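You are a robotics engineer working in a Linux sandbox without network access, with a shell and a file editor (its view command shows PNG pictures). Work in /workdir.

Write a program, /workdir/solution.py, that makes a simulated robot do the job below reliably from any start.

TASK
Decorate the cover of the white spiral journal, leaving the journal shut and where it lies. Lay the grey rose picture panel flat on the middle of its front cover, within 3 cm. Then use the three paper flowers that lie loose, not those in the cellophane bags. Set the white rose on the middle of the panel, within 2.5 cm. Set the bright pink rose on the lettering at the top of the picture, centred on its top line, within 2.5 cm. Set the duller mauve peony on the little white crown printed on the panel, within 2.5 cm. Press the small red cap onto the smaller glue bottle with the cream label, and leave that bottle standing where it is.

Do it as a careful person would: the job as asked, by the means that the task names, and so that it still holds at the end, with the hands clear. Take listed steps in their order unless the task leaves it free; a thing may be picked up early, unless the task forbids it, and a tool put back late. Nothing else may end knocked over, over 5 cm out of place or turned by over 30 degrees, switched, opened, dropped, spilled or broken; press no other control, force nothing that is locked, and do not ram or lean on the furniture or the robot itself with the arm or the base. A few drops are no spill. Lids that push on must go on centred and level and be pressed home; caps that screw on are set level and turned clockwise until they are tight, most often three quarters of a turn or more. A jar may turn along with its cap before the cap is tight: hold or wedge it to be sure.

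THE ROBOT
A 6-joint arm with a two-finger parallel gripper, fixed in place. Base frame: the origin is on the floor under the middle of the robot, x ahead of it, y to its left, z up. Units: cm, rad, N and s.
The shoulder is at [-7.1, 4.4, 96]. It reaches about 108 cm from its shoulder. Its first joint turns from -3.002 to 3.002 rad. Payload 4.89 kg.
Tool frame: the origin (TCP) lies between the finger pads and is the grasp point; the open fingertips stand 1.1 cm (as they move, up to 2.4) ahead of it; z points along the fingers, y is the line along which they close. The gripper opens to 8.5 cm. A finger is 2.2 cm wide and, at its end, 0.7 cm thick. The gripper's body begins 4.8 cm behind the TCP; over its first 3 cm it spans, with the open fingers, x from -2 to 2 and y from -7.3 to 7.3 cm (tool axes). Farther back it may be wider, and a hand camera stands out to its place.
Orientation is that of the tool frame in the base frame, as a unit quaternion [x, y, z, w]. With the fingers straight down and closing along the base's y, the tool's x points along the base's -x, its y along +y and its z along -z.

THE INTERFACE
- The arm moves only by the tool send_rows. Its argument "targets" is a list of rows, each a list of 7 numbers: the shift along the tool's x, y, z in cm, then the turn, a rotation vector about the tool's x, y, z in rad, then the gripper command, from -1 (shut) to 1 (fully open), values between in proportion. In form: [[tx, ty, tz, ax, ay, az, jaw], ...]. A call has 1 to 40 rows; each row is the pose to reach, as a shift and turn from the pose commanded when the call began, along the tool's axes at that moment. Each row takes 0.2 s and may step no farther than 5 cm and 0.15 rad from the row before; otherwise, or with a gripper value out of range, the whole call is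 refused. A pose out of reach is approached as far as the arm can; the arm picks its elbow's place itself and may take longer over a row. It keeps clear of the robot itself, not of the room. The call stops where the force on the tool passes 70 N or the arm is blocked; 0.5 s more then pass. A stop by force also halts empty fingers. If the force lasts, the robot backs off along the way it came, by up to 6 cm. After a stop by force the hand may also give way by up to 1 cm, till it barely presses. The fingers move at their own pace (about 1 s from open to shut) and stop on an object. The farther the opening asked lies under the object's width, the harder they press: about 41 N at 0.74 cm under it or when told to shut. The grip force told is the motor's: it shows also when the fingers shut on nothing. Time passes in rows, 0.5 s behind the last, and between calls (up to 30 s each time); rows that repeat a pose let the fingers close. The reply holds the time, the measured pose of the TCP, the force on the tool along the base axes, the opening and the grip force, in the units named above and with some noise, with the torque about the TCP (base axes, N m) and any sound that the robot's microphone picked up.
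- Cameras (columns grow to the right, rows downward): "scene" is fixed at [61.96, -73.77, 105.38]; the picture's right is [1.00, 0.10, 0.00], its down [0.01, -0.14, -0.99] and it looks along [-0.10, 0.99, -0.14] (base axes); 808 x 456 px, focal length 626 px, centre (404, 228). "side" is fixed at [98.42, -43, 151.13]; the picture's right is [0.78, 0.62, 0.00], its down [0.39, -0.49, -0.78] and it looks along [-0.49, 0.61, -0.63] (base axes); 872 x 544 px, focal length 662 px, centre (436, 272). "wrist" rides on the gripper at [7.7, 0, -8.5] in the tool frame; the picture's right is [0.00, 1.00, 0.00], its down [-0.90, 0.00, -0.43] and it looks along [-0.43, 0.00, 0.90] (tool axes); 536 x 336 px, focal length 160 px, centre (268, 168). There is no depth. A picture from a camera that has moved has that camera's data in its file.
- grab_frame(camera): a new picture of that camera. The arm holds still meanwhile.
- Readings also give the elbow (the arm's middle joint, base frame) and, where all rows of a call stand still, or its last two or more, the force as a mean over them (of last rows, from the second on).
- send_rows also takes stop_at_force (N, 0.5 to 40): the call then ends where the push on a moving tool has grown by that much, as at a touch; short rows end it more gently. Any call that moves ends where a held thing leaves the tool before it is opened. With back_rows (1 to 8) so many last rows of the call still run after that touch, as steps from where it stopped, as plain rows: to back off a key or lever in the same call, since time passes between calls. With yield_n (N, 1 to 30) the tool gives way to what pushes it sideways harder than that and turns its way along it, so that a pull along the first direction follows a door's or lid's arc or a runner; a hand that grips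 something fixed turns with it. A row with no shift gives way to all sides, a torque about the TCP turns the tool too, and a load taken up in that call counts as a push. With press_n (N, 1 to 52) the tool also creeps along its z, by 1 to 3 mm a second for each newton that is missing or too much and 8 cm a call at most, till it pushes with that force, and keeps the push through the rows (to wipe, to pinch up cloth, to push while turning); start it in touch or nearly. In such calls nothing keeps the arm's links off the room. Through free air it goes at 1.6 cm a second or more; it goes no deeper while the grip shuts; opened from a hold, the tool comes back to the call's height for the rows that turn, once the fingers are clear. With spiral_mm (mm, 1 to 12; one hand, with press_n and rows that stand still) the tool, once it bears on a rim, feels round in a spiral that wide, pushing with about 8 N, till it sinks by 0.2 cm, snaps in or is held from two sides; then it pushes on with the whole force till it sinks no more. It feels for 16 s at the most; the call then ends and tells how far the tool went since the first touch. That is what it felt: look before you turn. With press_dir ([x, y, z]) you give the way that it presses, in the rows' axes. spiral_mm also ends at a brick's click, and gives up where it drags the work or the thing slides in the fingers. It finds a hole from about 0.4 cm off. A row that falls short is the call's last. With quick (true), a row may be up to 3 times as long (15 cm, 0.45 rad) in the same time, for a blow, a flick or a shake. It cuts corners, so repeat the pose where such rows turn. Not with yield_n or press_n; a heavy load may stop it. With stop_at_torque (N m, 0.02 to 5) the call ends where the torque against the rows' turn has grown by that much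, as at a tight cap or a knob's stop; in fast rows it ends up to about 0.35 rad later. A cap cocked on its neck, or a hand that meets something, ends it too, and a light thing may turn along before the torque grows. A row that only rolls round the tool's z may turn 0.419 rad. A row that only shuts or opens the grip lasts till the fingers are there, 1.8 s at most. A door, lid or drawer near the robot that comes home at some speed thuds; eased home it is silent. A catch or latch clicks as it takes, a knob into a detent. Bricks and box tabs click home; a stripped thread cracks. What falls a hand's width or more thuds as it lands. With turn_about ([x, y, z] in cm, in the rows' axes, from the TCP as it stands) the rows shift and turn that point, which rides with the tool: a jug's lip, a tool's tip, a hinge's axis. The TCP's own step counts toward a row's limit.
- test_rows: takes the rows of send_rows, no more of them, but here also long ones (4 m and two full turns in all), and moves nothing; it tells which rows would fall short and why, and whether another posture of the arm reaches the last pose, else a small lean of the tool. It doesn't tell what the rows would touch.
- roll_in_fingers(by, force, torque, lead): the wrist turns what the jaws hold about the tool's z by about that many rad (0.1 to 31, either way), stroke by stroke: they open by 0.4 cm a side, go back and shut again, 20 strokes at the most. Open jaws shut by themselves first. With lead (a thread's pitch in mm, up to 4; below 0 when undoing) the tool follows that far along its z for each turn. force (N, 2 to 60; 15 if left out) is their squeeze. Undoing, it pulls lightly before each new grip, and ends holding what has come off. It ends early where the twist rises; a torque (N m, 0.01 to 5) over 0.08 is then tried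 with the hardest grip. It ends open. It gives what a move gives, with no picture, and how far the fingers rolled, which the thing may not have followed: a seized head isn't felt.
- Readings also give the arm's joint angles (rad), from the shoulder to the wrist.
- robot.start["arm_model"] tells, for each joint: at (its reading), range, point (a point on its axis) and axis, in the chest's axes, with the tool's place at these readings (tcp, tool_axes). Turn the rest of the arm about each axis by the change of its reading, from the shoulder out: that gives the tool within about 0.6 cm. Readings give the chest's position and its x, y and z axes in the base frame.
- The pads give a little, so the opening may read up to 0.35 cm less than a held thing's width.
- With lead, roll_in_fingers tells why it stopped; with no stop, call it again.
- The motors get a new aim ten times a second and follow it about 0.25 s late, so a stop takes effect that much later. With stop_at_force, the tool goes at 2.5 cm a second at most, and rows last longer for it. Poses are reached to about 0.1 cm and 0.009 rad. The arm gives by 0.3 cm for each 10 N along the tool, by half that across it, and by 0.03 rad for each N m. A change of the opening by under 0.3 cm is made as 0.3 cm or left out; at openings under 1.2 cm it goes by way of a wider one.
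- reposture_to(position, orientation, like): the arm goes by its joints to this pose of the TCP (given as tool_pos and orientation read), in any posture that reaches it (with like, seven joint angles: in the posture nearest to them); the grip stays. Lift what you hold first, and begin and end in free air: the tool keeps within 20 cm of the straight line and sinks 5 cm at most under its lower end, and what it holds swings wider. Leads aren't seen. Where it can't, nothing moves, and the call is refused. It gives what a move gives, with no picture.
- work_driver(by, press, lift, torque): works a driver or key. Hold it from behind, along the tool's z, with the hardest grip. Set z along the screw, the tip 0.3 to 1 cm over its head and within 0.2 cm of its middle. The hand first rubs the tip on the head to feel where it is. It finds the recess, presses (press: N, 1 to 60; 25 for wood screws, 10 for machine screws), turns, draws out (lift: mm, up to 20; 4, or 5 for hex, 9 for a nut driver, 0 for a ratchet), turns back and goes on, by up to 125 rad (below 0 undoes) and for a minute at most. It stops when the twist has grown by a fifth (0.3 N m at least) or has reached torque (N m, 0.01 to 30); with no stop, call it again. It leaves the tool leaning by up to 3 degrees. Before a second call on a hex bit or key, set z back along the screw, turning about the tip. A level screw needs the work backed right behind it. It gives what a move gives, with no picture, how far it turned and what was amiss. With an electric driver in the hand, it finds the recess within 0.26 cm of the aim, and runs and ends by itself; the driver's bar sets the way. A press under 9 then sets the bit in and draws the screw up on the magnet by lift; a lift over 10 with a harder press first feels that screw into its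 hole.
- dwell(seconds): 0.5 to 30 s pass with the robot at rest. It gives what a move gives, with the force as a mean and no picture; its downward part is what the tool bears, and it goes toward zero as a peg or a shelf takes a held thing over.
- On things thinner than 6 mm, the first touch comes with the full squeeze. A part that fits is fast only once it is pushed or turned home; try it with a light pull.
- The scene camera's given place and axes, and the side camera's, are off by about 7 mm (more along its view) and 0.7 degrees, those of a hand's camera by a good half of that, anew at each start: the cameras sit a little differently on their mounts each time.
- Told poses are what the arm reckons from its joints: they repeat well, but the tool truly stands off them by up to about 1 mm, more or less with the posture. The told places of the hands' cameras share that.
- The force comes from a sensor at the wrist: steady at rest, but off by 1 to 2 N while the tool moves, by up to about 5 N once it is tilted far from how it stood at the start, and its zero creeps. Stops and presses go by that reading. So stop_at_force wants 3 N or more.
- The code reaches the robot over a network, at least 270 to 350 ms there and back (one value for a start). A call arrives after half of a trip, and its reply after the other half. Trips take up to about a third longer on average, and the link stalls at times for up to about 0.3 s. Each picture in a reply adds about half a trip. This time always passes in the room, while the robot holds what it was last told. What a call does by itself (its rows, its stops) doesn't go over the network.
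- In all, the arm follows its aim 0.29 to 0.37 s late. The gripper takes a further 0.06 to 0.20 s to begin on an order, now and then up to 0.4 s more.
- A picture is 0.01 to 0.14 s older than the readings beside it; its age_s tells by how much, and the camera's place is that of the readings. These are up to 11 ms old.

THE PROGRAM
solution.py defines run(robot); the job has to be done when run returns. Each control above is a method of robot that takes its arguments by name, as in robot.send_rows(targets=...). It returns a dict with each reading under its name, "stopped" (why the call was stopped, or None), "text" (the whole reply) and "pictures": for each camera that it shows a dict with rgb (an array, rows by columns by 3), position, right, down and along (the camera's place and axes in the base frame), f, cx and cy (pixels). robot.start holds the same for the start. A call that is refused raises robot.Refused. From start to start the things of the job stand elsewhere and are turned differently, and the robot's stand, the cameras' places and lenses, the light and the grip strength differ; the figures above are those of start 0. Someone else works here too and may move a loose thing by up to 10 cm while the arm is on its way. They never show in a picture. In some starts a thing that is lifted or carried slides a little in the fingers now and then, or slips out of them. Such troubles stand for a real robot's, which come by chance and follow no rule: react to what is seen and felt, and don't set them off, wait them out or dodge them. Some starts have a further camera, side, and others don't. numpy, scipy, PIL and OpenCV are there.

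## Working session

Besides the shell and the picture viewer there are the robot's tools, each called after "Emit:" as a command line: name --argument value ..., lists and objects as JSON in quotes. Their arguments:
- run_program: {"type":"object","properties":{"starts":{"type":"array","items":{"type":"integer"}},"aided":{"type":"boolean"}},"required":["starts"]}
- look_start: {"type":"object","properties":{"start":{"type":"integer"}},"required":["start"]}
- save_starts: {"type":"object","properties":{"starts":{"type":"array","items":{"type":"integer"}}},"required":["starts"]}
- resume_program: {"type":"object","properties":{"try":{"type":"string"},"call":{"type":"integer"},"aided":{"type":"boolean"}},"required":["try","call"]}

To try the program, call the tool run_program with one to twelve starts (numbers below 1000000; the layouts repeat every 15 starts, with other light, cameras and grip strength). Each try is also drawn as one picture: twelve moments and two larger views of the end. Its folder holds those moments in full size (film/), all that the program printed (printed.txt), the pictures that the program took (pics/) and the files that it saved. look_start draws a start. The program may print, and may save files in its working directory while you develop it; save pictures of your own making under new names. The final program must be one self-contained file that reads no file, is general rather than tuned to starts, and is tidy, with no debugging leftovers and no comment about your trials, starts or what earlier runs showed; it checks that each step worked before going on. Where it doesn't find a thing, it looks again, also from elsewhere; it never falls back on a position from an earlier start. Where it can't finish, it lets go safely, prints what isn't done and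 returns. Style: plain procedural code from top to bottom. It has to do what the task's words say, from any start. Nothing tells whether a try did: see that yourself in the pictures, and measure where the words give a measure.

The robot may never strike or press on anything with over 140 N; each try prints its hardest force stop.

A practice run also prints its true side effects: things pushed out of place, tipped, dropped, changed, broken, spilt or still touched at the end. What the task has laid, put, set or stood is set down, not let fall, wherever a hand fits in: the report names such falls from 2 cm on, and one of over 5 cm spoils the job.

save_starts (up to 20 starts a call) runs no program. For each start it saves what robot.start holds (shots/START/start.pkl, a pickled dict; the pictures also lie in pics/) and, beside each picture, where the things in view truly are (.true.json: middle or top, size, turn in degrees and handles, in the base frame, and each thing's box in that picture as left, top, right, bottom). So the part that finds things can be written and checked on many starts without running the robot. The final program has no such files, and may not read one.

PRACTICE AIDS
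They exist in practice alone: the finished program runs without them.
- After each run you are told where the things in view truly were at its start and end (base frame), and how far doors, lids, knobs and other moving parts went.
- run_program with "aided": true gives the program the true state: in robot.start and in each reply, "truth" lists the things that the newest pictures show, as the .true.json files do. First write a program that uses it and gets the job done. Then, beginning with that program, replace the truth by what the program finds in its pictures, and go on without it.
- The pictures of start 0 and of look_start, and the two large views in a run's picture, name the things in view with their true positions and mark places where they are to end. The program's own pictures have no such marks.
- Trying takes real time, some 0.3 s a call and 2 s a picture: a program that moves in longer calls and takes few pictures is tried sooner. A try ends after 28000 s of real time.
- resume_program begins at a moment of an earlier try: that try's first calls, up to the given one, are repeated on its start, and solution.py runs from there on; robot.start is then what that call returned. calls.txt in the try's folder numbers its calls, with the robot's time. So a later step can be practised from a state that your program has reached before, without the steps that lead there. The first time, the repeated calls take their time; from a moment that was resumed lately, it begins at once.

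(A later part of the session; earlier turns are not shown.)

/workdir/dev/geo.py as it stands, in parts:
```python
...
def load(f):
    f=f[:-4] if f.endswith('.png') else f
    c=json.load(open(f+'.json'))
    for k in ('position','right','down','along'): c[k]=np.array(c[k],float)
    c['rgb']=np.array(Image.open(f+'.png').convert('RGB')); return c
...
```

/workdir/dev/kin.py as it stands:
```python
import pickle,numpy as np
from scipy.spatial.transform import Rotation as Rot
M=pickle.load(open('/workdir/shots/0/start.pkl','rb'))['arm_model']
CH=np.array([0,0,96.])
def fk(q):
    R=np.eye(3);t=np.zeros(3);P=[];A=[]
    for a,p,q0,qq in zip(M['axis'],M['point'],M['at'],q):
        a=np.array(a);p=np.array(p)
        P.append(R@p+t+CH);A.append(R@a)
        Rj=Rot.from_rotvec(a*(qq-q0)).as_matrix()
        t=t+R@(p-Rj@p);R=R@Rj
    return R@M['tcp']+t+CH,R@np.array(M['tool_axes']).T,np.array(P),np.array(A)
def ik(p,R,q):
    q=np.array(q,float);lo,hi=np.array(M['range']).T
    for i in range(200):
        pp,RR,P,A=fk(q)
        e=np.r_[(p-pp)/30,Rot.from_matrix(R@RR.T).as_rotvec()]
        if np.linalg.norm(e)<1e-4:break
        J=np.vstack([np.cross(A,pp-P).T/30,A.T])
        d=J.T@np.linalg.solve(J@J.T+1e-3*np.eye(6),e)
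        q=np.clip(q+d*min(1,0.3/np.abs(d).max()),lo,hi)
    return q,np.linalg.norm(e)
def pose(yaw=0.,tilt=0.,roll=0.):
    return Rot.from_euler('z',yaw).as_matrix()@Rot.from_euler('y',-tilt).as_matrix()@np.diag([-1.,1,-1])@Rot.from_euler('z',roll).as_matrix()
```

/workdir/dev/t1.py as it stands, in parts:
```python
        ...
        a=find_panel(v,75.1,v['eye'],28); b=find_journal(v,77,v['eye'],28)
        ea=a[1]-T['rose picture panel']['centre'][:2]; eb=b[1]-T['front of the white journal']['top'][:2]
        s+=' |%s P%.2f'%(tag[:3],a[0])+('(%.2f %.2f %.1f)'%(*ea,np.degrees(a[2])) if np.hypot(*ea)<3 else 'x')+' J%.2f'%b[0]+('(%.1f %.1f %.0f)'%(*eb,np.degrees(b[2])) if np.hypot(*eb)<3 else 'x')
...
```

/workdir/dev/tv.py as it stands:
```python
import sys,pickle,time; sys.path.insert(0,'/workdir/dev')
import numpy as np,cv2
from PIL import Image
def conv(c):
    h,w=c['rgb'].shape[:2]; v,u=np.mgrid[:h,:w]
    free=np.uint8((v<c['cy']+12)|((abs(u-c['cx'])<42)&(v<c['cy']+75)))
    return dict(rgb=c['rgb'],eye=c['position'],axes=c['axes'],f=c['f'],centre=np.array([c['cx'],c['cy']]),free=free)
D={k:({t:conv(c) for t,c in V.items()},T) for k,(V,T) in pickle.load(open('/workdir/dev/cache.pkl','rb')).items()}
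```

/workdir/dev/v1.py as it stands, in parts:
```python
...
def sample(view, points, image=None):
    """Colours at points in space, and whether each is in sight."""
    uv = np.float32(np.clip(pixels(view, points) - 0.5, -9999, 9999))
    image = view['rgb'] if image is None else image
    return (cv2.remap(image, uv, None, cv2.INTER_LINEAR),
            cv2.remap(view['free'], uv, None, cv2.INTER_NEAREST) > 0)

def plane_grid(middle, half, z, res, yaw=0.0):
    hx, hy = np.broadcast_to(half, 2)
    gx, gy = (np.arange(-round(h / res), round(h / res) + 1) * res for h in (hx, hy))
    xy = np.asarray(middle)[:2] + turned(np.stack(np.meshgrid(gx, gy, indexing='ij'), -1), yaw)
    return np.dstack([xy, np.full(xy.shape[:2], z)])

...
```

View /workdir/view/a.png

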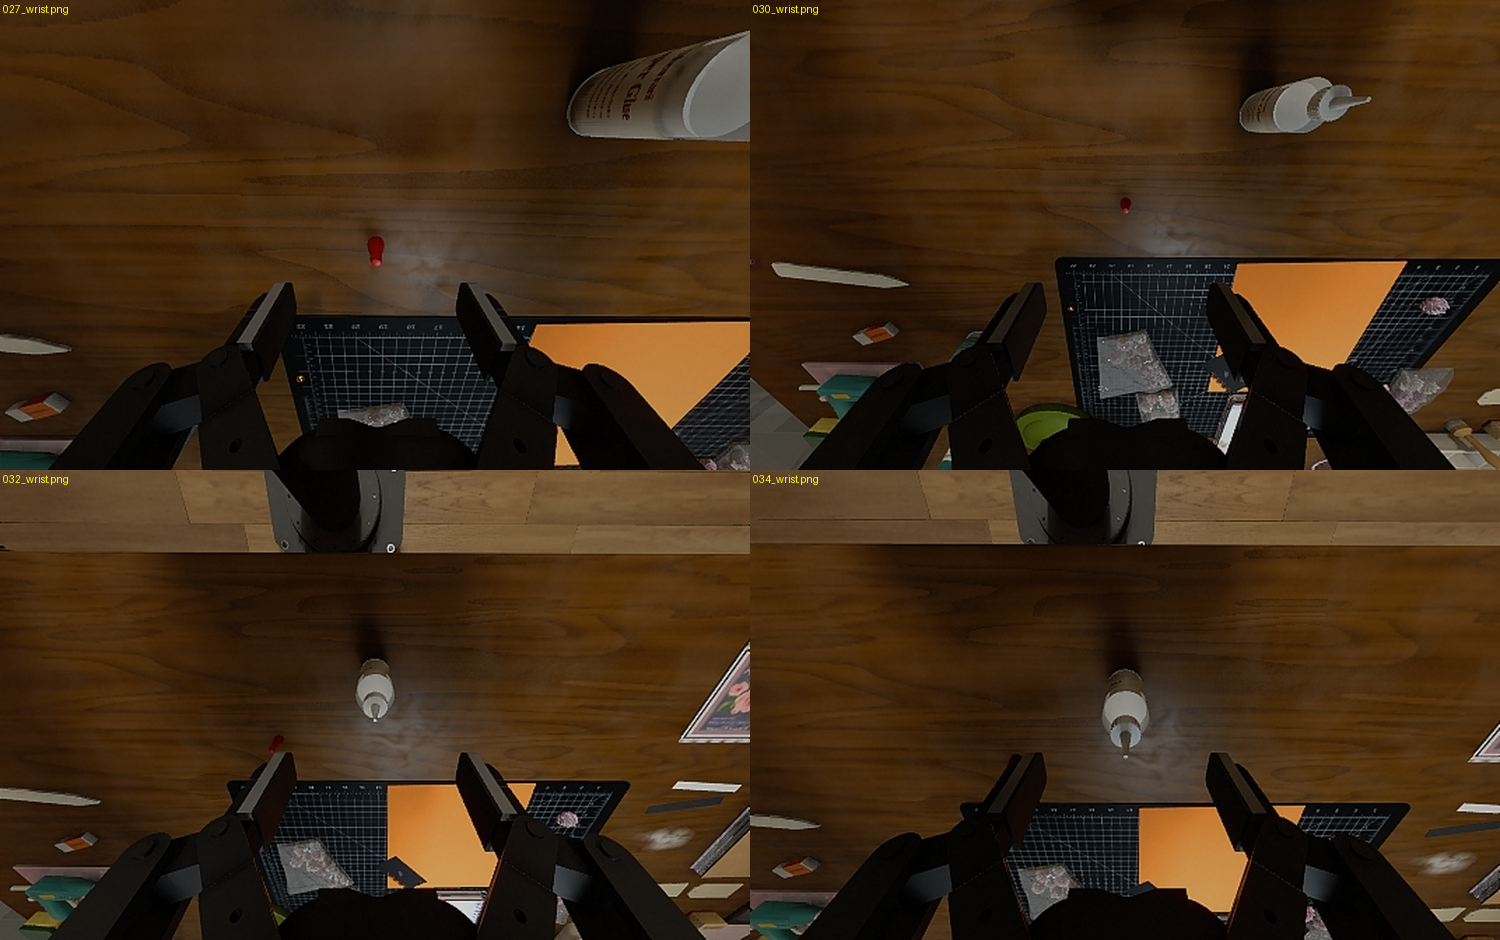

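View /workdir/view/b.png

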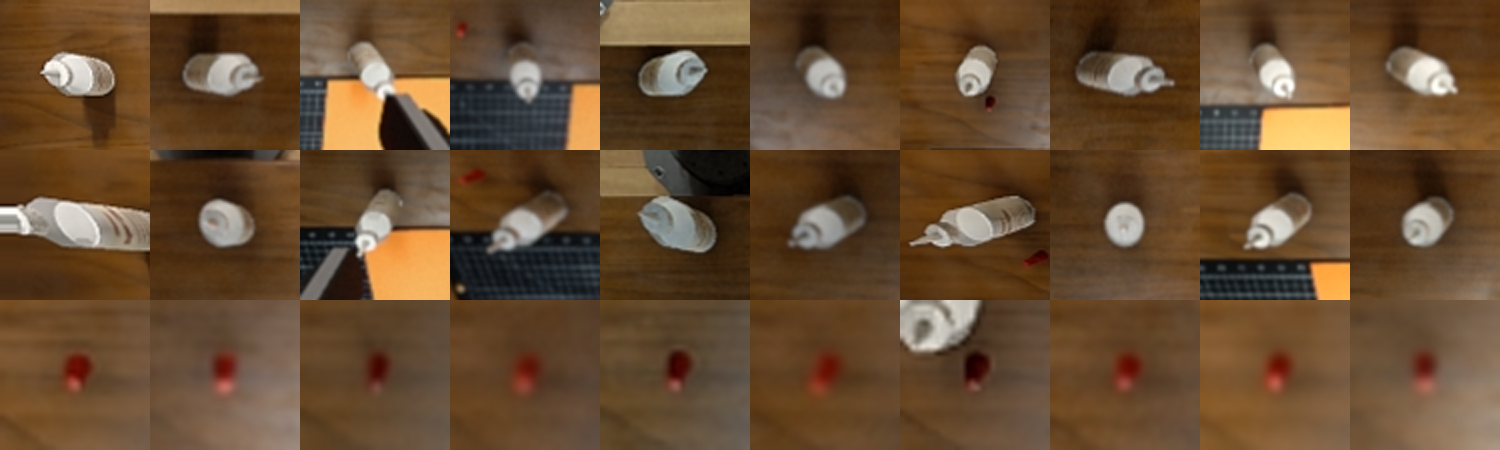

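```bash
cd /workdir/dev && cat > v3.py <<'E'
from v2 import *
BOTTLE = ((2.5, 1.7), (4.0, 1.7), (5.5, 1.7), (6.5, 1.7))
def bottle_score(view, table, middle, reach, res=0.25):
    blue = cv2.GaussianBlur(np.sqrt(np.float32(view['rgb'][..., 2]) / 255), (0, 0), 0.8)
    grid = plane_grid(middle, reach, table, res)
    away = grid - view['eye']; away[..., 2] = 0
    away /= np.linalg.norm(away, axis=2, keepdims=True) + 1e-6
    side = np.cross([0, 0, 1], away)
    seen = np.ones(grid.shape[:2], bool)
    def at(height, out=0., across=0.):
        value, ok = sample(view, grid + [0, 0, height] + out * away + across * side, blue)
        seen[:] &= ok
        return value
    steps = [np.minimum(at(h, 0, -1.1) - at(h, 0, -2.4), at(h, 0, 1.1) - at(h, 0, 2.4)) for h in (3, 4.5, 6)]
    steps += [at(8.5) - np.maximum(at(8.5, 1.2, 2.1), at(8.5, 1.2, -2.1)), at(8.5) - at(11.3, 2.4), at(1.5) - at(0, -2.6)]
    return grid[..., :2], np.where(seen, 0.5*np.mean(steps, 0)+0.5*np.min(steps,0), np.nan)
def red_spots(view, z):
    r, g, b = np.moveaxis(cv2.GaussianBlur(np.float32(view['rgb']), (0, 0), 0.7), 2, 0)
    red = (r - 2 * g + b) / (r + g + b + 30)
    labels, n = ndimage.label(red > 0.17)
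    spots = []
    for k, box in enumerate(ndimage.find_objects(labels), 1):
        v, u = np.nonzero(labels[box] == k)
        v, u = v + box[0].start, u + box[1].start
        if not view['free'][v, u].all() or len(u) < 3: continue
        rays = np.c_[(np.c_[u, v] + 0.5 - view['centre']) / view['f'], np.ones(len(u))]
        depth = (z - view['eye'][2]) / (rays @ view['axes'].T)[:, 2]
        if depth.min()<0: continue
        points = view['eye'] + rays @ view['axes'].T * depth[:, None]
        w = red[v, u] - 0.15
        middle = w @ points / w.sum()
        sight = (middle - view['eye']) / np.linalg.norm(middle - view['eye'])
        flat = (points - middle) - np.outer((points - middle) @ sight, sight)
        size = 4 * np.sqrt(np.maximum(np.linalg.eigvalsh(flat.T @ flat / len(flat))[1:], 0))
        spots.append(dict(p=middle, size=size, red=red[v, u].max()))
    return spots
def edge_profile(view, table, middle, reach):
    grid = plane_grid(middle, (reach, 16), table, 0.1)
    image, seen = sample(view, grid)
    image = cv2.GaussianBlur(np.log(np.float32(image).sum(2) + 30), (0, 0), 1.5)
    step = np.where(seen[4:] & seen[:-4], image[:-4] - image[4:], np.nan)
    ok = np.isfinite(step).mean(1) > 0.6
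    out = np.full(len(step), np.nan); out[ok] = np.nanmedian(step[ok], 1)
    return grid[2:-2, 0, 0], out
E
cat > t3.py <<'E'
from tv import *; from v3 import *
import warnings; warnings.simplefilter('ignore')
for k,(V,T) in D.items():
    b=np.array(T['paper glue bottle']['centre'][:2]); sc=[]
    for v in V.values():
        g,s=bottle_score(v,75,[60,10],(45,55),0.4); sc.append(s)
    sc=np.array(sc); n=np.isfinite(sc).sum(0); m=np.nansum(sc,0)/(n+0.7)
    i=np.unravel_index(m.argmax(),m.shape); m2=np.where(np.linalg.norm(g-b,axis=2)>5,m,0); j=np.unravel_index(m2.argmax(),m.shape)
    print(k,'bottle',(g[i]-b).round(1),'%.2f'%m[i],n[i],sc[:,i[0],i[1]].round(2)[np.isfinite(sc[:,i[0],i[1]])],'next',g[j].round(),'%.2f'%m2[j],n[j])
    if 'red nozzle cap' in T: c=np.array(T['red nozzle cap']['centre'][:2])
    s=''
    for tag,v in V.items():
        for q in red_spots(v,76.2):
            if q['size'][1]<5 and q['red']>.25: s+=' %s%s[%.1f %.1f r%.2f]'%(tag,'*' if np.linalg.norm(q['p'][:2]-c)<1.5 else q['p'][:2].round(),*q['size'],q['red'])
    print('   ',s[:330])
    e=T['front of the white journal']['top'][0]-68; P=[]
    for tag in ('near','near2','edge'):
        x,p=edge_profile(V[tag],75,[30,V[tag]['eye'][1]],15); P.append(p)
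        i=np.nanargmax(p); q=np.where(abs(x-e)>1,p,0); print('    edge',tag,'%.2f %.2f other %.2f %.2f'%(x[i]-e,p[i],np.nanmax(q),np.nanmin(q)),end='')
    print()
E
time python3 t3.py
```

```text
2 bottle [-0.1 -0.3] 0.30 1 [0.51] next [82. 18.] 0.09 1
     near*[1.3 1.6 r0.52] near2*[1.3 2.8 r0.61] panel[29. 52.][0.5 0.5 r0.25] panel[51. 27.][0.0 3.9 r0.25] panel[51. 17.][0.3 3.8 r0.26] cal1[89. 69.][0.0 0.8 r0.29] cal2[52. 25.][0.2 0.4 r0.25]
    edge near 0.10 0.38 other 0.08 -0.57    edge near2 0.20 0.32 other 0.07 -0.91    edge edge 0.50 0.15 other 0.14 -0.15
3 bottle [0.3 0.5] 0.36 2 [0.49 0.48] next [38. 54.] 0.07 3
     near*[1.2 1.6 r0.47] near2*[1.2 2.7 r0.56]
    edge near -0.20 0.11 other 0.06 -0.47    edge near2 0.10 0.27 other 0.10 -0.81    edge edge -0.40 0.21 other 0.06 -0.09
4 bottle [14.4 38.5] 0.07 1 [0.12] next [67. 52.] 0.07 1
     near*[1.0 1.4 r0.44] near2*[1.3 2.7 r0.56]
    edge near 0.00 0.16 other 0.07 -0.59    edge near2 0.10 0.32 other 0.11 -0.84    edge edge -0.40 0.26 other 0.06 -0.09
5 bottle [0.9 0.2] 0.16 1 [0.26] next [32. 50.] 0.09 2
     near*[1.2 1.8 r0.38] near2*[1.3 2.5 r0.52]
    edge near 0.20 0.26 other 0.06 -0.32    edge near2 0.20 0.23 other 0.06 -0.60    edge edge 0.10 0.21 other 0.17 -0.07
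7 bottle [ 0.2 -0.2] 0.27 2 [0.43 0.3 ] next [85. 57.] 0.08 1
     near*[1.0 1.6 r0.52] near2*[1.3 2.8 r0.52] cal2[57. 18.][0.2 0.3 r0.26]
    edge near 0.00 0.19 other 0.07 -0.61    edge near2 0.10 0.36 other 0.08 -0.49    edge edge -0.40 0.27 other 0.07 -0.11
8 bottle [ 0.5 -0.3] 0.24 2 [0.26 0.37] next [68. 51.] 0.14 1
     near*[1.2 2.0 r0.44] near2*[1.3 2.7 r0.54]
    edge near 0.10 0.15 other 0.05 -0.72    edge near2 0.30 0.31 other 0.06 -0.60    edge edge -0.30 0.19 other 0.07 -0.08
9 bottle [0.3 0.2] 0.29 2 [0.42 0.37] next [34. 49.] 0.08 2
     near*[1.1 1.6 r0.51] near2*[1.3 2.8 r0.56] panel[41. 53.][0.4 0.5 r0.26] cal1[57. 22.][0.2 0.5 r0.27] cal1[57. 21.][0.2 0.5 r0.25] cal2[40. 49.][0.3 0.5 r0.25] cal2[42. 52.][0.4 0.5 r0.27] cal2[57. 28.][0.1 0.4 r0.26] cal2[57. 29.][0.1 0.4 r0.25] cal3[83. 40.][0.3 0.8 r0.25]
    edge near 0.00 0.23 other 0.08 -0.46    edge near2 0.10 0.36 other 0.11 -0.62    edge edge -0.40 0.24 other 0.09 -0.08
12 bottle [0.3 0.2] 0.28 2 [0.31 0.43] next [82. 18.] 0.07 1
     near*[1.2 1.6 r0.50] near2*[1.3 2.7 r0.59]
    edge near 0.10 0.28 other 0.06 -0.47    edge near2 0.20 0.24 other 0.07 -0.53    edge edge 0.00 0.24 other 0.08 -0.09
13 bottle [ 0.7 -0.8] 0.21 1 [0.36] next [32. 48.] 0.11 2
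     near*[1.1 1.6 r0.42] near2*[1.2 2.6 r0.52]
    edge near 0.10 0.28 other 0.06 -0.81    edge near2 0.20 0.24 other 0.07 -0.67    edge edge 0.00 0.25 other 0.22 -0.07
14 bottle [0.3 0.1] 0.31 2 [0.43 0.41] next [66. 46.] 0.08 1
     near*[1.0 1.3 r0.33] near2*[1.3 2.7 r0.52]
    edge near -0.10 0.13 other 0.06 -0.57    edge near2 0.10 0.28 other 0.08 -0.88    edge edge -0.50 0.20 other 0.06 -0.06
real	0m5.504s
user	0m5.376s
sys	0m0.232s
```

```bash
cd /workdir/dev && python3 - <<'E'
from tv import *; from v1 import *
rows=[]
for k,(V,T) in D.items():
    e=T['front of the white journal']['top'][0]-68; r=[]
    for tag in ('near','near2','edge'):
        im,seen=sample(V[tag],plane_grid([e,42],(4,25),75,0.1)); im=im[::-1,::-1].copy(); im[40,:15]=(0,255,0); im[40,-15:]=(0,255,0); r.append(im)
    rows.append(np.hstack(r))
Image.fromarray(np.vstack(rows)).save('../view/a.png')
E
```

```text
(no output)
```

View /workdir/view/a.png

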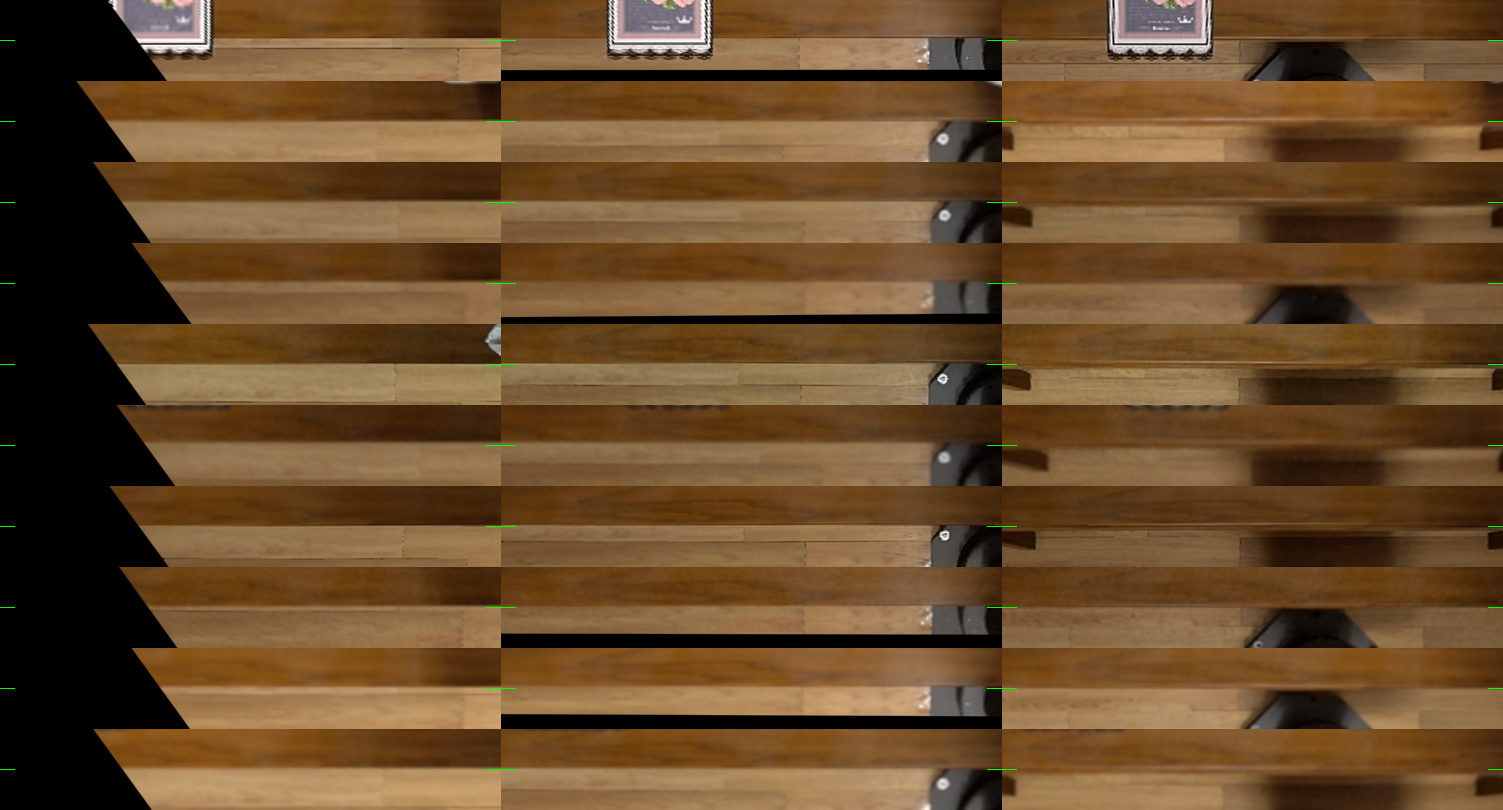

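```bash
cd /workdir && grep -i -m3 -B1 -A1 snap runs/01[34]_start1/printed.txt | cut -c1-400; tail -25 runs/014_start1/printed.txt | cut -c1-200; tail -5 runs/014_start1/calls.txt | cut -c1-200; python3 - <<'E'
import pickle,sys
s=pickle.load(open('shots/0/start.pkl','rb')); print([k for k in s])
sys.path.insert(0,'dev')
from kin import *
print(np.round(M['range'],2).tolist())
for z in (77,80,85,90,95,100,105):
    row=[]
    for lean in (0,10,20,30):
        lo,hi=80,115
        for _ in range(9):
            r=(lo+hi)/2; a=0.28
            q,e=ik(np.array([6+r*np.cos(a),r*np.sin(a),z]),pose(a,np.radians(lean)),[.2,1.0,0,.6,1.6,1.57,0])
            lo,hi=(r,hi) if e<1e-3 else (lo,r)
        row.append(round(lo,1))
    print(z,row)
E
```

```text
[91.45, 18.17, 82.22] 2.05
111 166.9 s send_rows
112 167.3 s grab_frame
113 169.2 s send_rows
114 169.6 s grab_frame
115 173.7 s send_rows
['stopped', 'text', 't', 'tool_pos', 'orientation', 'contact_force', 'moment', 'gripper_width', 'grip_force', 'joint angles', 'elbow', 'chest position', 'chest axes', 'pictures', 'arm_model']
[[-2.97, 2.97], [-1.66, 1.95], [0.0, 0.0], [0.03, 2.86], [-1.15, 4.76], [-2.97, 2.97], [-3.05, 3.05]]
77 [92.4, 96.6, 100.3, 103.4]
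80 [92.2, 96.5, 100.2, 103.4]
85 [91.6, 95.9, 99.9, 103.2]
90 [90.6, 95.1, 99.2, 102.8]
95 [89.3, 93.9, 98.3, 102.1]
100 [87.7, 92.4, 97.0, 101.0]
105 [85.7, 90.6, 95.3, 99.6]
```

```bash
cd /workdir && grep -rih -m2 "snap" runs/*/printed.txt | cut -c1-600 | head -4; grep -l "red nozzle" runs/*/solution.py; for d in runs/01[0-3]_start1; do echo $d; grep -A12 -m1 "truth red" $d/printed.txt | cut -c1-170 | tail -9; done; grep -rh -m1 "left the tool" runs/*/printed.txt | head -2 | cut -c1-300
```

```text
heard: snap
runs/010_start1/solution.py
runs/010_start1
go [49.  -5.  77.8] -> [48.98, -5.03, 77.8] F [0.4, 0.1, -0.4] w 2.96 0.0 
   truth red nozzle [[49.0, -5.0, 76.4], -90.0, 0, [75.0, 77.8]]
grip 1.8 -> [48.98, -5.03, 77.81] F [0.5, 0.0, -0.5] w 1.75 0.0 None
grip 1.4 -> [48.98, -5.03, 77.81] F [0.4, 0.1, -0.6] w 1.37 0.0 None
grip 1.0 -> [48.98, -5.03, 77.81] F [0.4, 0.2, -0.3] w 1.03 3.5 None
grip 0 -> [48.98, -5.03, 77.81] F [0.5, 0.1, -0.6] w 1.03 21.7 None
   truth red nozzle [[49.0, -5.0, 76.4], -90.0, 0, [75.0, 77.9]]
go [49.  -5.  90.5] -> [49.06, -4.99, 90.45] F [-0.1, -0.6, 0.2] w 1.03 21.2 
   truth red nozzle [[49.1, -5.0, 89.1], -90.0, 1, [87.7, 90.5]]
runs/011_start1
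runs/012_start1
runs/013_start1
grip 2.5999999999999996 -> [82.63, 36.61, 77.85] F [0.2, -1.9, 1.6] w 2.93 6.2 stopped in row 1: the held thing left the tool; the commanded pose is now the measured one
2.47 2.96 9.6 | 2.51 2.6 stopped in row 3: the held thing left the tool; th
```

```bash
cd /workdir && grep -n -B12 -A22 "snap" runs/010_start1/printed.txt | cut -c1-220; grep -n -i "sound\|heard" runs/010_start1/solution.py
```

```text
96-t: 211.1
97-tool_pos: [41.45, 13.37, 87.1]
98-orientation: [0.003, 1.0, 0.0, 0.0]
99-contact_force: [1.0, -0.5, -0.6]
100-moment: [0.07, 0.16, 0.0]
101-gripper_width: 1.03
102-grip_force: 21.3
103-joint angles: [-0.002, -0.068, 0.0, 2.403, 2.334, 1.571, 0.003]
104-elbow: [3.1, 0.71, 138.4]
105-joints allow a turn about the tool's z of: [2.967, -2.967]
106-chest position: [-0.01, 0.01, 95.98]
107-chest axes: [[1.0, 0.0, 0.0], [0.0, 1.0, 0.0], [0.0, 0.0, 1.0]]
108:heard: snap
109-stopped in row 12: the force on the tool changed by as much as was asked; the commanded pose now lies on the row's line, as far along as the tool got
110-   truth red nozzle [[41.4, 13.4, 85.7], -90.0, 1, [84.3, 87.2]]
111-   truth paper glue [[41.4, 13.4, 80.7], -144.0, 1, [75.0, 86.4]]
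112-t: 214.4
113-tool_pos: [41.46, 13.4, 87.08]
114-orientation: [0.003, 1.0, 0.001, 0.001]
115-contact_force: [0.3, 0.9, 8.0]
116-mean force: [-0.24, 0.63, 8.76]
117-moment: [0.05, 0.12, 0.0]
118-gripper_width: 1.03
119-grip_force:  0.003]
120-elbow: [3.1, 0.71, 138.4]
121-joints allow a turn about the tool's z of: [2.967, -2.967]
122-chest position: [-0.02, 0.01, 95.98]
123-chest axes: [[1.0, 0.0, 0.0001], [0.0, 1.0, 0.0], [-0.0001, 0.0, 1.0]]
124-   truth red nozzle [[41.4, 13.4, 85.7], -90.0, 1, [84.2, 87.1]]
125-t: 217.2
126-tool_pos: [41.47, 13.44, 87.07]
127-orientation: [-0.002, 1.0, 0.0, 0.0]
128-contact_force: [-2.1, 1.4, 18.6]
129-mean force: [-2.08, 1.15, 18.32]
130-moment: [0.03, 0.13, -0.01]
```

```bash
mkdir -p /workdir/dev/parts && cd /workdir/dev/parts && cat > 1_head.py <<'E'
"""Decorate the white journal with the picture panel and three paper flowers, then cap the glue.

Everything is found with the wrist camera, which is first calibrated against the table top.
Lengths are in cm in the base frame; angles are in rad.
"""
import cv2
import numpy as np
from scipy import ndimage, optimize
from scipy.spatial.transform import Rotation

UP = np.array([0.0, 0.0, 1.0])
FULL_OPEN = 8.5
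ARM_AXIS = np.array([6.0, 0.0])

# Sizes of the things; heights count from the table top.
MAT_HEIGHT = 0.2
COVER_HEIGHT = 2.0
PANEL_THICKNESS = 0.1
PANEL_HALF_LENGTH = 7.0
OVERHANG = 4.5
CAP_HEIGHT = 2.8
NOZZLE_HEIGHT = 11.3
CAPPED_HEIGHT = 12.1

# Radius of the head, tint (red and blue over green), and place on the panel (up, left).
FLOWERS = {
    'white rose': dict(radius=1.70, tint=1.02, place=(0.3, 0.0)),
    'pink rose': dict(radius=1.68, tint=1.23, place=(4.9, 0.0)),
    'mauve peony': dict(radius=1.50, tint=1.11, place=(-3.3, -2.55)),
}

# Hand places that take in the whole table: x, y, z, heading and tilt in degrees.
SURVEY = [(38, 0, 110, 0, 0), (52, 5, 108, -70, 0), (56, 15, 108, 10, 15), (42, 48, 108, 0, -5),
          (52, 42, 103, 110, 0), (72, 38, 100, -55, 0), (80, 40, 98, 25, 10), (84, 20, 100, 10, 20)]

# The two arm postures: fingers down, and wrist flipped for a level pinch.
DOWN_JOINTS = [0.2, 0.1, 0.0, 1.7, 1.8, 1.57, 0.2]
LEVEL_JOINTS = [0.6, 0.3, 0.0, 1.6, -0.1, -0.85, -1.9]
DOWN_STATION = np.array([55.0, 22.0, 105.0])
LEVEL_STATION = np.array([40.0, 58.0, 108.0])
PINCH_HEADING = np.radians(35)
PINCH_LANE = (52.0, 60.0)

S = {}  # the robot, its last readings and what has been measured so far


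class Trouble(Exception):
    """A step did not work out as planned."""


# ---------------------------------------------------------------- geometry

def unit(angle):
    return np.array([np.cos(angle), np.sin(angle)])


def turned(xy, angle):
    c, s = np.cos(angle), np.sin(angle)
    return np.asarray(xy, float) @ np.array([[c, s], [-s, c]])


def wrapped(angle):
    return (angle + np.pi) % (2 * np.pi) - np.pi


def distance(a, b):
    return np.linalg.norm(np.asarray(a)[:2] - np.asarray(b)[:2])


def at_height(xy, z):
    return np.array([xy[0], xy[1], z])


def about(axis, angle):
    return Rotation.from_euler(axis, angle).as_matrix()


def direction(start, end):
    return np.arctan2(end[1] - start[1], end[0] - start[0])


def outward(p):
    return direction(ARM_AXIS, p)


def hand(heading, tilt=0.0):
    """Fingers down with the camera behind them, tilted toward the heading."""
    return about('z', heading) @ about('y', -tilt) @ np.diag([-1.0, 1.0, -1.0])


def hand_at(p, heading, tilt=0.0):
    """The same, leaning outward just as far as the arm needs to reach p."""
    beyond = distance(p, ARM_AXIS) - 91.2 + 0.009 * (p[2] - 77) ** 2
    lean = np.arcsin(np.clip(beyond / 22.5, 0, 0.6)) - tilt * np.cos(heading - outward(p))
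    axis = np.append(unit(outward(p) - np.pi / 2), 0)
    return Rotation.from_rotvec(axis * max(lean, 0) * (beyond > 0)).as_matrix() @ hand(heading, tilt)


def level_hand(heading, tilt=np.pi / 2):
    """Fingers pointing along the heading, one above the other."""
    return hand(heading, tilt) @ about('z', np.pi / 2)


def finger_drop(R, width):
    """How far the lowest corner of a fingertip lies under the TCP."""
    ahead = np.sqrt(5.7 ** 2 - (width / 2 - 0.63) ** 2) - 3.27
    return -R[2, 2] * ahead + 1.1 * abs(R[2, 0]) + (width / 2 + 0.5) * abs(R[2, 1])


E
cat > 2_motion.py <<'E'
# ---------------------------------------------------------------- motion

def note(reply):
    S['reply'] = reply
    S['p'] = np.array(reply['tool_pos'], float)
    S['R'] = Rotation.from_quat(reply['orientation']).as_matrix()
    return reply


def send(rows, **options):
    jaw = 2 * S['width'] / FULL_OPEN - 1
    targets = [[float(v) for v in (*row, jaw)] for row in rows]
    return note(S['robot'].send_rows(targets=targets, **options))


def remaining(p, R):
    """Shift and turn from the present pose to (p, R), along the tool's axes."""
    return S['R'].T @ (p - S['p']), Rotation.from_matrix(S['R'].T @ R).as_rotvec()


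def stroke(p, R=None, step=4.5, turn=0.14, **options):
    """One call along the straight line toward the pose."""
    shift, spin = remaining(p, S['R'] if R is None else R)
    n = int(max(np.linalg.norm(shift) / step, np.linalg.norm(spin) / turn)) + 1
    return send([np.r_[shift, spin] * k / n for k in range(1, min(n, 40) + 1)], **options)


def move(p, R=None, step=4.5, turn=0.14, within=0.5):
    """Go to the pose in free air and make sure that the hand got there."""
    R = S['R'] if R is None else R
    for _ in range(4):
        stopped = stroke(p, R, step, turn)['stopped'] or ''
        if 'left the tool' in stopped:
            S['let_go_at'] = S['p']
        elif stopped:
            raise Trouble('the hand was stopped: ' + stopped)
        miss, twist = (np.linalg.norm(v) for v in remaining(p, R))
        if miss < within and twist < 0.03:
            return
    if miss > 0.6 or twist > 0.05:
        raise Trouble('the hand cannot reach %s' % np.round(p, 1))


def fly(p, heading, tilt=0.0, **options):
    """Move with the fingers down, turning the way round that the wrist can."""
    now = wrapped(direction(S['R'][:, 0], [0, 0]) - outward(S['p']))
    then = wrapped(heading - outward(p))
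    if abs(then - now) > 2.3:
        half = (S['p'] + p) / 2
        move(half, hand_at(half, outward(half) + (now + then) / 2), **options)
    move(p, hand_at(p, heading, tilt), **options)


def rise(z, **options):
    """Go straight up to at least this height."""
    if S['p'][2] < z - 0.5:
        p = at_height(S['p'], z)
        move(p, S['R'] if S['level'] else hand_at(p, direction(S['R'][:, 0], [0, 0])), **options)


def travel(p, heading, tilt=0.0):
    """Reach a place above the table; long ways pass over the bottles."""
    safe = S['table'] + 19
    if distance(p, S['p']) > 4:
        rise(safe)
        if p[2] < safe - 0.5:
            fly(at_height(p, safe), heading, tilt)
    fly(p, heading, tilt)


def grip(width):
    S['width'] = width
    return send([np.zeros(6)])


def settled():
    return send([np.zeros(6)] * 2)


def touch_down(depth, force=3):
    """Sink until the hand feels something; tell whether it did."""
    return 'force' in (stroke(S['p'] - depth * UP, step=0.5, stop_at_force=force)['stopped'] or '')


def change_posture(level):
    """Flip the wrist between the fingers-down posture and the one for a level pinch."""
    if S['level'] == level:
        return
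    stations = {False: (DOWN_STATION, hand(0), DOWN_JOINTS),
                True: (LEVEL_STATION, level_hand(np.radians(80), np.radians(70)), LEVEL_JOINTS)}
    rise(S['table'] + 19)
    if level:
        fly(DOWN_STATION, 0)
    else:
        move(*stations[True][:2])
    p, R, joints = stations[level]
    note(S['robot'].reposture_to(position=p.tolist(), orientation=Rotation.from_matrix(R).as_quat().tolist(),
                                 like=joints))
    S['level'] = level


E
cat > 3_camera.py <<'E'
# ---------------------------------------------------------------- camera

def look():
    """A new wrist picture, with the camera's place as the robot tells it."""
    picture = S['robot'].grab_frame(camera='wrist')['pictures']['wrist']
    rgb = np.ascontiguousarray(picture['rgb'], np.uint8)
    axes = Rotation.from_matrix(np.transpose([picture[k] for k in ('right', 'down', 'along')])).as_matrix()
    free = np.zeros(rgb.shape[:2], np.uint8)
    free[:int(picture['cy'] + 0.08 * picture['f'])] = 1  # the rows above the fingertips
    return mounted(dict(rgb=rgb, free=free, f=picture['f'], centre=np.array([picture['cx'], picture['cy']]),
                        told_eye=np.array(picture['position'], float), told_axes=axes))


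def mounted(view):
    """Correct the camera's place by the measured error of its mount."""
    view['eye'] = view['told_eye'] + view['told_axes'] @ S['mount'][:3]
    view['axes'] = view['told_axes'] @ Rotation.from_rotvec(S['mount'][3:]).as_matrix()
    return view


def between_fingers(view):
    """The view with its lower part let in, for things that the dark fingers can't be taken for."""
    return dict(view, free=np.ones_like(view['free']))


def sample(view, points, image=None):
    """The picture's values at an array of points in space, and which of them are in sight."""
    d = (points - view['eye']) @ view['axes']
    uv = view['centre'] - 0.5 + view['f'] * d[..., :2] / np.maximum(d[..., 2:], 1e-3)
    uv = np.float32(np.clip(uv, -9999, 9999))
    return (cv2.remap(view['rgb'] if image is None else image, uv, None, cv2.INTER_LINEAR),
            cv2.remap(view['free'], uv, None, cv2.INTER_NEAREST) > 0)


def plane(middle, half, z, res, yaw=0.0):
    """A level grid of points; sampled, it gives the picture as seen from straight above."""
    gx, gy = (np.arange(-round(h / res), round(h / res) + 1) * res for h in np.broadcast_to(half, 2))
    xy = np.asarray(middle)[:2] + turned(np.stack(np.meshgrid(gx, gy, indexing='ij'), -1), yaw)
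    return np.dstack([xy, np.full(xy.shape[:2], z)])


def blurred(image, sigma):
    return cv2.GaussianBlur(np.float32(image), (0, 0), sigma)


def paleness(rgb):
    """High on white, grey and pink things; low on wood, orange card and the black mat."""
    red, blue = np.float32(rgb[..., 0]), np.float32(rgb[..., 2])
    return np.maximum(blue - 0.6 * np.maximum(red - 1.3 * blue, 0), 0)


def rough_table_height(views):
    """The height at which the views, laid on a level plane, agree best."""
    def agreement(z):
        shots = [sample(v, plane([60, 25], 35, z, 0.5)) for v in views]
        pairs = [(a[sa & sb], b[sa & sb]) for i, (a, sa) in enumerate(shots) for b, sb in shots[:i]]
        return np.corrcoef(*(np.concatenate(side).ravel() for side in zip(*pairs)))[0, 1]
    return max(np.arange(55.0, 90.0), key=agreement)


def table_features(view):
    """Spots on the table top: their places, rays in the camera's axes and descriptors."""
    grid = plane(view['eye'], 33, S['table'], 0.12)
    image, seen = sample(view, grid)
    grey = np.uint8(np.sqrt(image.mean(2) * 255))[::-1, ::-1]
    mask = cv2.erode(np.uint8(seen), np.ones((13, 13)))[::-1, ::-1]
    sift = cv2.SIFT_create(2500, contrastThreshold=0.015, enable_precise_upscale=True)
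    spots, descriptors = sift.detectAndCompute(np.ascontiguousarray(grey), np.ascontiguousarray(mask))
    points = grid[-1, -1] - 0.12 * np.array([(s.pt[1], s.pt[0], 0) for s in spots])
    return points, (points - view['eye']) @ view['axes'], descriptors


def pair_features(views):
    """Spots seen in two views, as rows of both view numbers and both rays."""
    features = [table_features(v) for v in views]
    pairs = []
    for i, (points_i, rays_i, looks_i) in enumerate(features):
        for j, (points_j, rays_j, looks_j) in enumerate(features[:i]):
            near = np.uint8(np.linalg.norm(points_i[:, None] - points_j, axis=2) < 4)
            for best in cv2.BFMatcher().knnMatch(looks_i, looks_j, k=2, mask=near):
                if len(best) == 2 and best[0].distance < min(220, 0.7 * best[1].distance):
                    pairs.append((i, j, *rays_i[best[0].queryIdx], *rays_j[best[0].trainIdx]))
    if len(pairs) < 40:
        raise Trouble('the table shows too little to calibrate the camera')
    return np.array(pairs)


def calibrate(felt_height=None):
    """Find the mount error and table height for which paired rays meet on the table."""
    eyes, axes = (np.array([v[key] for v in S['survey']]) for key in ('told_eye', 'told_axes'))
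    pairs = S['pairs']

    def hits(x, which, rays):
        eye = eyes[which] + axes[which] @ x[:3]
        rays = np.einsum('nij,nj->ni', axes[which], Rotation.from_rotvec(x[3:6]).apply(rays))
        return eye[:, :2] + rays[:, :2] * ((x[6] - eye[:, 2]) / rays[:, 2])[:, None]

    def gaps(x):
        x = x if felt_height is None else np.append(x[:6], felt_height + 0.05)
        return (hits(x, pairs[:, 0].astype(int), pairs[:, 2:5]) - hits(x, pairs[:, 1].astype(int), pairs[:, 5:])).ravel()

    x = np.append(S['mount'], S['table'])
    for scale in (0.5, 0.15, 0.07):
        x = optimize.least_squares(gaps, x, loss='cauchy', f_scale=scale, x_scale=[1, 1, 1, .02, .02, .02, 1]).x
    S['mount'], S['table'] = x[:6], x[6] - 0.05 if felt_height is None else felt_height
    print('cal', len(pairs), np.round(x[:3], 2), np.round(np.degrees(x[3:6]), 2), round(S['table'], 2), round(np.median(abs(gaps(x))), 3))  # DEV
    for view in S['survey']:
        mounted(view)


E
cat > 4_find.py <<'E'
# ---------------------------------------------------------------- finding flat things

def panel_drawing(x, y):
    """The panel's colours at x cm up and y cm left of its middle."""
    def box(x0, x1, y0, y1):
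        return (x >= x0) & (x <= x1) & (y >= y0) & (y <= y1)
    colours = np.full(x.shape + (3,), 45, np.float32)
    colours[x > -6.15] = 200
    colours[box(-4.9, 5.6, -4.15, 4.15)] = (185, 155, 155)
    colours[box(-4.3, 5.0, -3.5, 3.5)] = (108, 104, 120)
    colours[box(3.1, 4.9, -2.8, 2.7)] = (145, 138, 148)
    colours[box(-3.4, -2.8, -3.1, -1.8)] = 205
    colours[(np.hypot(x - 0.5, y - 0.1) < 1.85) | (np.hypot(x + 0.8, y + 2.4) < 0.95)] = (228, 170, 162)
    return colours


def cover_drawing(x, y):
    return np.float32((abs(x) < 10) & (abs(y) < 7.5))[..., None]


def correlation(image, seen, template, share):
    """Normalised correlation, over places where at least this share of the template is in sight."""
    def slide(a, b):
        return cv2.matchTemplate(np.float32(a), np.float32(b), cv2.TM_CCORR)
    ones = np.ones(template.shape[:2])
    image = (image - image[seen].mean(0)) * seen[..., None]
    template = template - template.mean((0, 1))
    n = np.maximum(slide(seen, ones), 1)
    ii, tt, it = slide((image ** 2).sum(2), ones), slide(seen, (template ** 2).sum(2)), slide(image, template)
    for k in range(image.shape[2]):
        i, t = slide(image[..., k], ones), slide(seen, template[..., k])
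        ii, tt, it = ii - i * i / n, tt - t * t / n, it - i * t / n
    return (n > share * ones.size) * it / np.sqrt(np.maximum(ii, 25 * n) * np.maximum(tt, 1e-3 * n))


def match_drawing(view, image, drawing, half, z, middle, reach, yaws, share):
    """Score, middle and yaw of the best fit of a drawing that lies at height z."""
    def template(res):
        fine = plane([0, 0], np.round(np.divide(half, res)) * res, 0, res / 4)
        return np.atleast_3d(blurred(drawing(fine[..., 0], fine[..., 1]), 1.0 / res))[::4, ::4]

    def shot(grid, res):
        values, seen = sample(view, grid, image)
        return np.atleast_3d(blurred(values, 0.2 / res)), seen

    coarse, fine, best = template(0.35), template(0.15), (0.0, middle[0], middle[1], 0.0)
    for yaw in yaws:
        grid = plane(middle, np.add(half, reach), z, 0.35, yaw)
        values, seen = shot(grid, 0.35)
        if seen.any():
            score = correlation(values, seen, coarse, share)
            i, j = np.unravel_index(score.argmax(), score.shape)
            best = max(best, (score[i, j], *grid[i + coarse.shape[0] // 2, j + coarse.shape[1] // 2, :2], yaw))
    if best[0] < 0.3:
        return 0.0, np.array(best[1:3]), best[3]

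    def misfit(q):
        values, seen = shot(plane(q, half, z, 0.15, q[2] / 6), 0.15)
        return -correlation(values, seen, fine, 0.8 * share)[0, 0] if seen.any() else 0.0

    start = np.array([best[1], best[2], 6 * best[3]])
    fit = optimize.minimize(misfit, start, method='Nelder-Mead', options=dict(
        initial_simplex=start + 0.3 * np.eye(4, 3), xatol=0.02, fatol=1e-3))
    return -fit.fun, fit.x[:2], wrapped(fit.x[2] / 6)


def find_panel(views, z, near=None, reach=28, share=0.9):
    """The panel's middle and the direction of its top, or None."""
    fits = [match_drawing(v, v['rgb'], panel_drawing, (6.8, 5.0), z, v['eye'] if near is None else near, reach,
                          np.radians(np.arange(-180, 180, 10)), share) for v in views]
    score, xy, yaw = max(fits, key=lambda fit: fit[0])
    print(' panel %.2f' % score, xy.round(2), round(np.degrees(yaw), 1))  # DEV
    return dict(xy=xy, yaw=yaw, z=z) if score > (0.66 if reach > 4 else 0.5) else None


def find_cover(views):
    """The middle of the white cover and the direction of its long side, or None."""
    z = S['table'] + COVER_HEIGHT
    fits = [match_drawing(v, np.clip(paleness(v['rgb']), 50, 140), cover_drawing, (12.6, 10.1), z, v['eye'], 28,
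                          np.radians(np.arange(-90, 90, 7.5)), 0.9) for v in views]
    score, xy, yaw = max(fits, key=lambda fit: fit[0])
    print(' cover', [round(float(f[0]), 2) for f in fits], xy.round(2), round(np.degrees(yaw), 1))  # DEV
    return dict(xy=xy, yaw=yaw, z=z) if score > 0.66 else None


def find_table_edge(views, near):
    """The x of the table's front edge: a long step in colour at the same place in several views."""
    grid = plane([near[0] - 22, near[1] - 12], (22, 28), S['table'], 0.1)
    steps = []
    for view in views:
        image, seen = sample(view, grid)
        image = blurred(np.log(image[..., 2] + 15.0), 1.2)
        seen = cv2.erode(np.uint8(seen), np.ones((9, 9))) & (grid[..., 0] < view['eye'][0] + 1)
        both = (seen[4:] & seen[:-4]) > 0
        step = np.where(both, abs(image[4:] - image[:-4]), np.nan)
        steps.append([np.nanpercentile(row, 40) if ok.mean() > 0.6 else np.nan for row, ok in zip(step, both)])
    steps = -np.sort(-np.nan_to_num(steps), axis=0)
    print(' edge %.2f %.2f' % (grid[2:-2, 0, 0][steps[1].argmax()], steps[1].max()), np.sort(steps[1])[[-8, -12]].round(2))  # DEV
    return grid[2:-2, 0, 0][steps[1].argmax()] if steps[1].max() > 0.1 else None


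# ---------------------------------------------------------------- finding flowers

def fit_circle(points):
    x = np.linalg.lstsq(np.c_[2 * points, np.ones(len(points))], (points ** 2).sum(1), rcond=None)[0]
    return x[:2], np.sqrt(max(x[2] + x[:2] @ x[:2], 0))


def flower_heads(view, middle, reach):
    """Pale discs of a flower's size with bare ground round them; bagged flowers have a pale veil instead."""
    res, rays, radii = 0.1, unit(np.arange(32) * np.pi / 16).T, np.arange(0.6, 2.5, 0.05)
    grid = plane(middle, reach + 3, S['table'] + 1.2, res)
    image, seen = sample(view, grid)
    pale = blurred(paleness(image), 2.2)
    ground = cv2.erode(blurred(paleness(image), 1), np.ones((5, 5)))
    blobs = blurred(pale, 7) - blurred(pale, 16)
    peaks = (blobs == cv2.dilate(blobs, np.ones((15, 15)))) & (blobs > 8)
    peaks &= cv2.erode(np.uint8(seen), np.ones((41, 41)), borderValue=0) > 0

    def on_rings(values, centre, rings):
        xy = centre + rays[:, None] * np.asarray(rings)[:, None] - grid[0, 0, :2]
        return ndimage.map_coordinates(np.float32(values), np.moveaxis(xy / res, -1, 0), order=1, mode='nearest')

    heads, core = [], (0.3, 0.6, 0.9)
    for centre in grid[peaks][:, :2]:
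        for tolerance in (0.45, 0.3, 0.3, 0.25):
            level = (np.median(on_rings(pale, centre, core)) + np.percentile(on_rings(pale, centre, [2.3]), 35)) / 2
            outside = on_rings(pale, centre, radii) < level
            rim = radii[np.argmax(outside & np.roll(outside, -6, 1), 1)]
            good = outside[:, -10:].any(1) & (rim > 0.9) & (rim < 2.2)
            points = centre + rays * rim[:, None]
            for _ in range(2):
                if good.sum() >= 10:
                    centre, radius = fit_circle(points[good])
                    good = abs(np.linalg.norm(points - centre, axis=1) - radius) < tolerance
            if good.sum() < 10:
                break
        red, green, blue = (on_rings(image[..., k], centre, core).mean() + 1 for k in range(3))
        if good.mean() > 0.6 and 1.25 < radius < 2.05 and blue > max(70, 0.95 * green):
            veil = np.median(on_rings(ground, centre, [radius + 0.6])) / blue
            tint = (red + blue) / (2 * green)
            misfits = {name: ((tint - f['tint']) / 0.035) ** 2 + ((radius - f['radius']) / 0.1) ** 2
                       for name, f in FLOWERS.items()}
            if veil < 0.52 and min(misfits.values()) < 16:
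                heads.append(dict(xy=centre, radius=radius, name=min(misfits, key=misfits.get),
                                  quality=good.mean() - veil, tint=tint))
    return heads


def on_cover(xy, margin=0.0):
    cover = S['cover']
    return bool(np.all(abs(turned(xy - cover['xy'], -cover['yaw'])) < np.add((10, 7.5), margin)))


def find_flower(views, name):
    """Where most views show this flower lying loose on the table, or None."""
    heads = [h for v in views for h in flower_heads(v, v['eye'], 26)
             if h['name'] == name and h['xy'][0] > S['edge'] and not on_cover(h['xy'])]
    support = [sum(g['quality'] for g in heads if distance(g['xy'], h['xy']) < 1) for h in heads]
    print(' ', name, [(h['xy'].round(1).tolist(), round(float(s), 1), round(float(h['radius']), 2), round(float(h['tint']), 2)) for h, s in zip(heads, support)])  # DEV
    return heads[int(np.argmax(support))]['xy'] if heads and max(support) > 0.4 else None


def find_change(before, after):
    """The middle of the flower-sized spot on the cover that differs most between two like views, or None."""
    grid = plane(S['cover']['xy'], (11, 9), S['cover']['z'] + 1.0, 0.1, S['cover']['yaw'])
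    old, new = (np.log(blurred(sample(v, grid)[0], 1.5) + 20) for v in (before, after))
    change = new - old
    change = np.minimum(np.linalg.norm(change - np.median(change, (0, 1)), axis=2), 0.3)
    spot = blurred(change, 9) - blurred(change, 22)
    i, j = np.unravel_index(spot.argmax(), spot.shape)
    print(' change %.3f' % spot[i, j], grid[i, j, :2].round(2))  # DEV
    return grid[i, j, :2] if spot[i, j] > 0.03 else None


# ---------------------------------------------------------------- finding the cap and the bottle

def red_spots(view, z):
    """Rays to the small red spots in a view; their size is judged as if they stood at height z."""
    red, green, blue = np.moveaxis(blurred(view['rgb'], 0.7), 2, 0)
    redness = (red - 2 * green + blue) / (red + green + blue + 30)
    labels, _ = ndimage.label(redness > 0.17)
    spots = []
    for k, box in enumerate(ndimage.find_objects(labels), 1):
        v, u = np.add(np.nonzero(labels[box] == k), [[box[0].start], [box[1].start]])
        rays = np.c_[(np.c_[u, v] + 0.5 - view['centre']) / view['f'], np.ones(len(u))] @ view['axes'].T
        if len(u) < 5 or redness[v, u].max() < 0.28 or not view['free'][v, u].all() or rays[:, 2].max() > -0.2:
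            continue
        points = rays * ((z - view['eye'][2]) / rays[:, 2])[:, None]
        middle = np.average(points, 0, redness[v, u] - 0.15)
        sight = middle / np.linalg.norm(middle)
        spread = np.cov((points - np.outer(points @ sight, sight)).T)
        width, length = 4 * np.sqrt(abs(np.linalg.eigvalsh(spread)[1:]))
        if 0.7 < width < 1.9 and length < 4.2:
            spots.append(dict(eye=view['eye'], sight=sight, p=view['eye'] + middle, length=length))
    return spots


def crossing(eyes, sights):
    """The point nearest to some lines, and by how much they miss it."""
    across = [np.eye(len(s)) - np.outer(s, s) for s in sights]
    p = np.linalg.lstsq(np.vstack(across), np.concatenate([a @ e for a, e in zip(across, eyes)]), rcond=None)[0]
    return p, max(np.linalg.norm(a @ (p - e)) for a, e in zip(across, eyes))


def find_cap(views, z):
    """The middle of the small red thing that most views show near height z, or None."""
    spots = [s for v in views for s in red_spots(v, z)]
    groups = [[t for t in spots if distance(s['p'], t['p']) < 1.5] for s in spots]
    groups = [g for g in groups if len(g) > 1 and g[0]['p'][0] > S['edge']]
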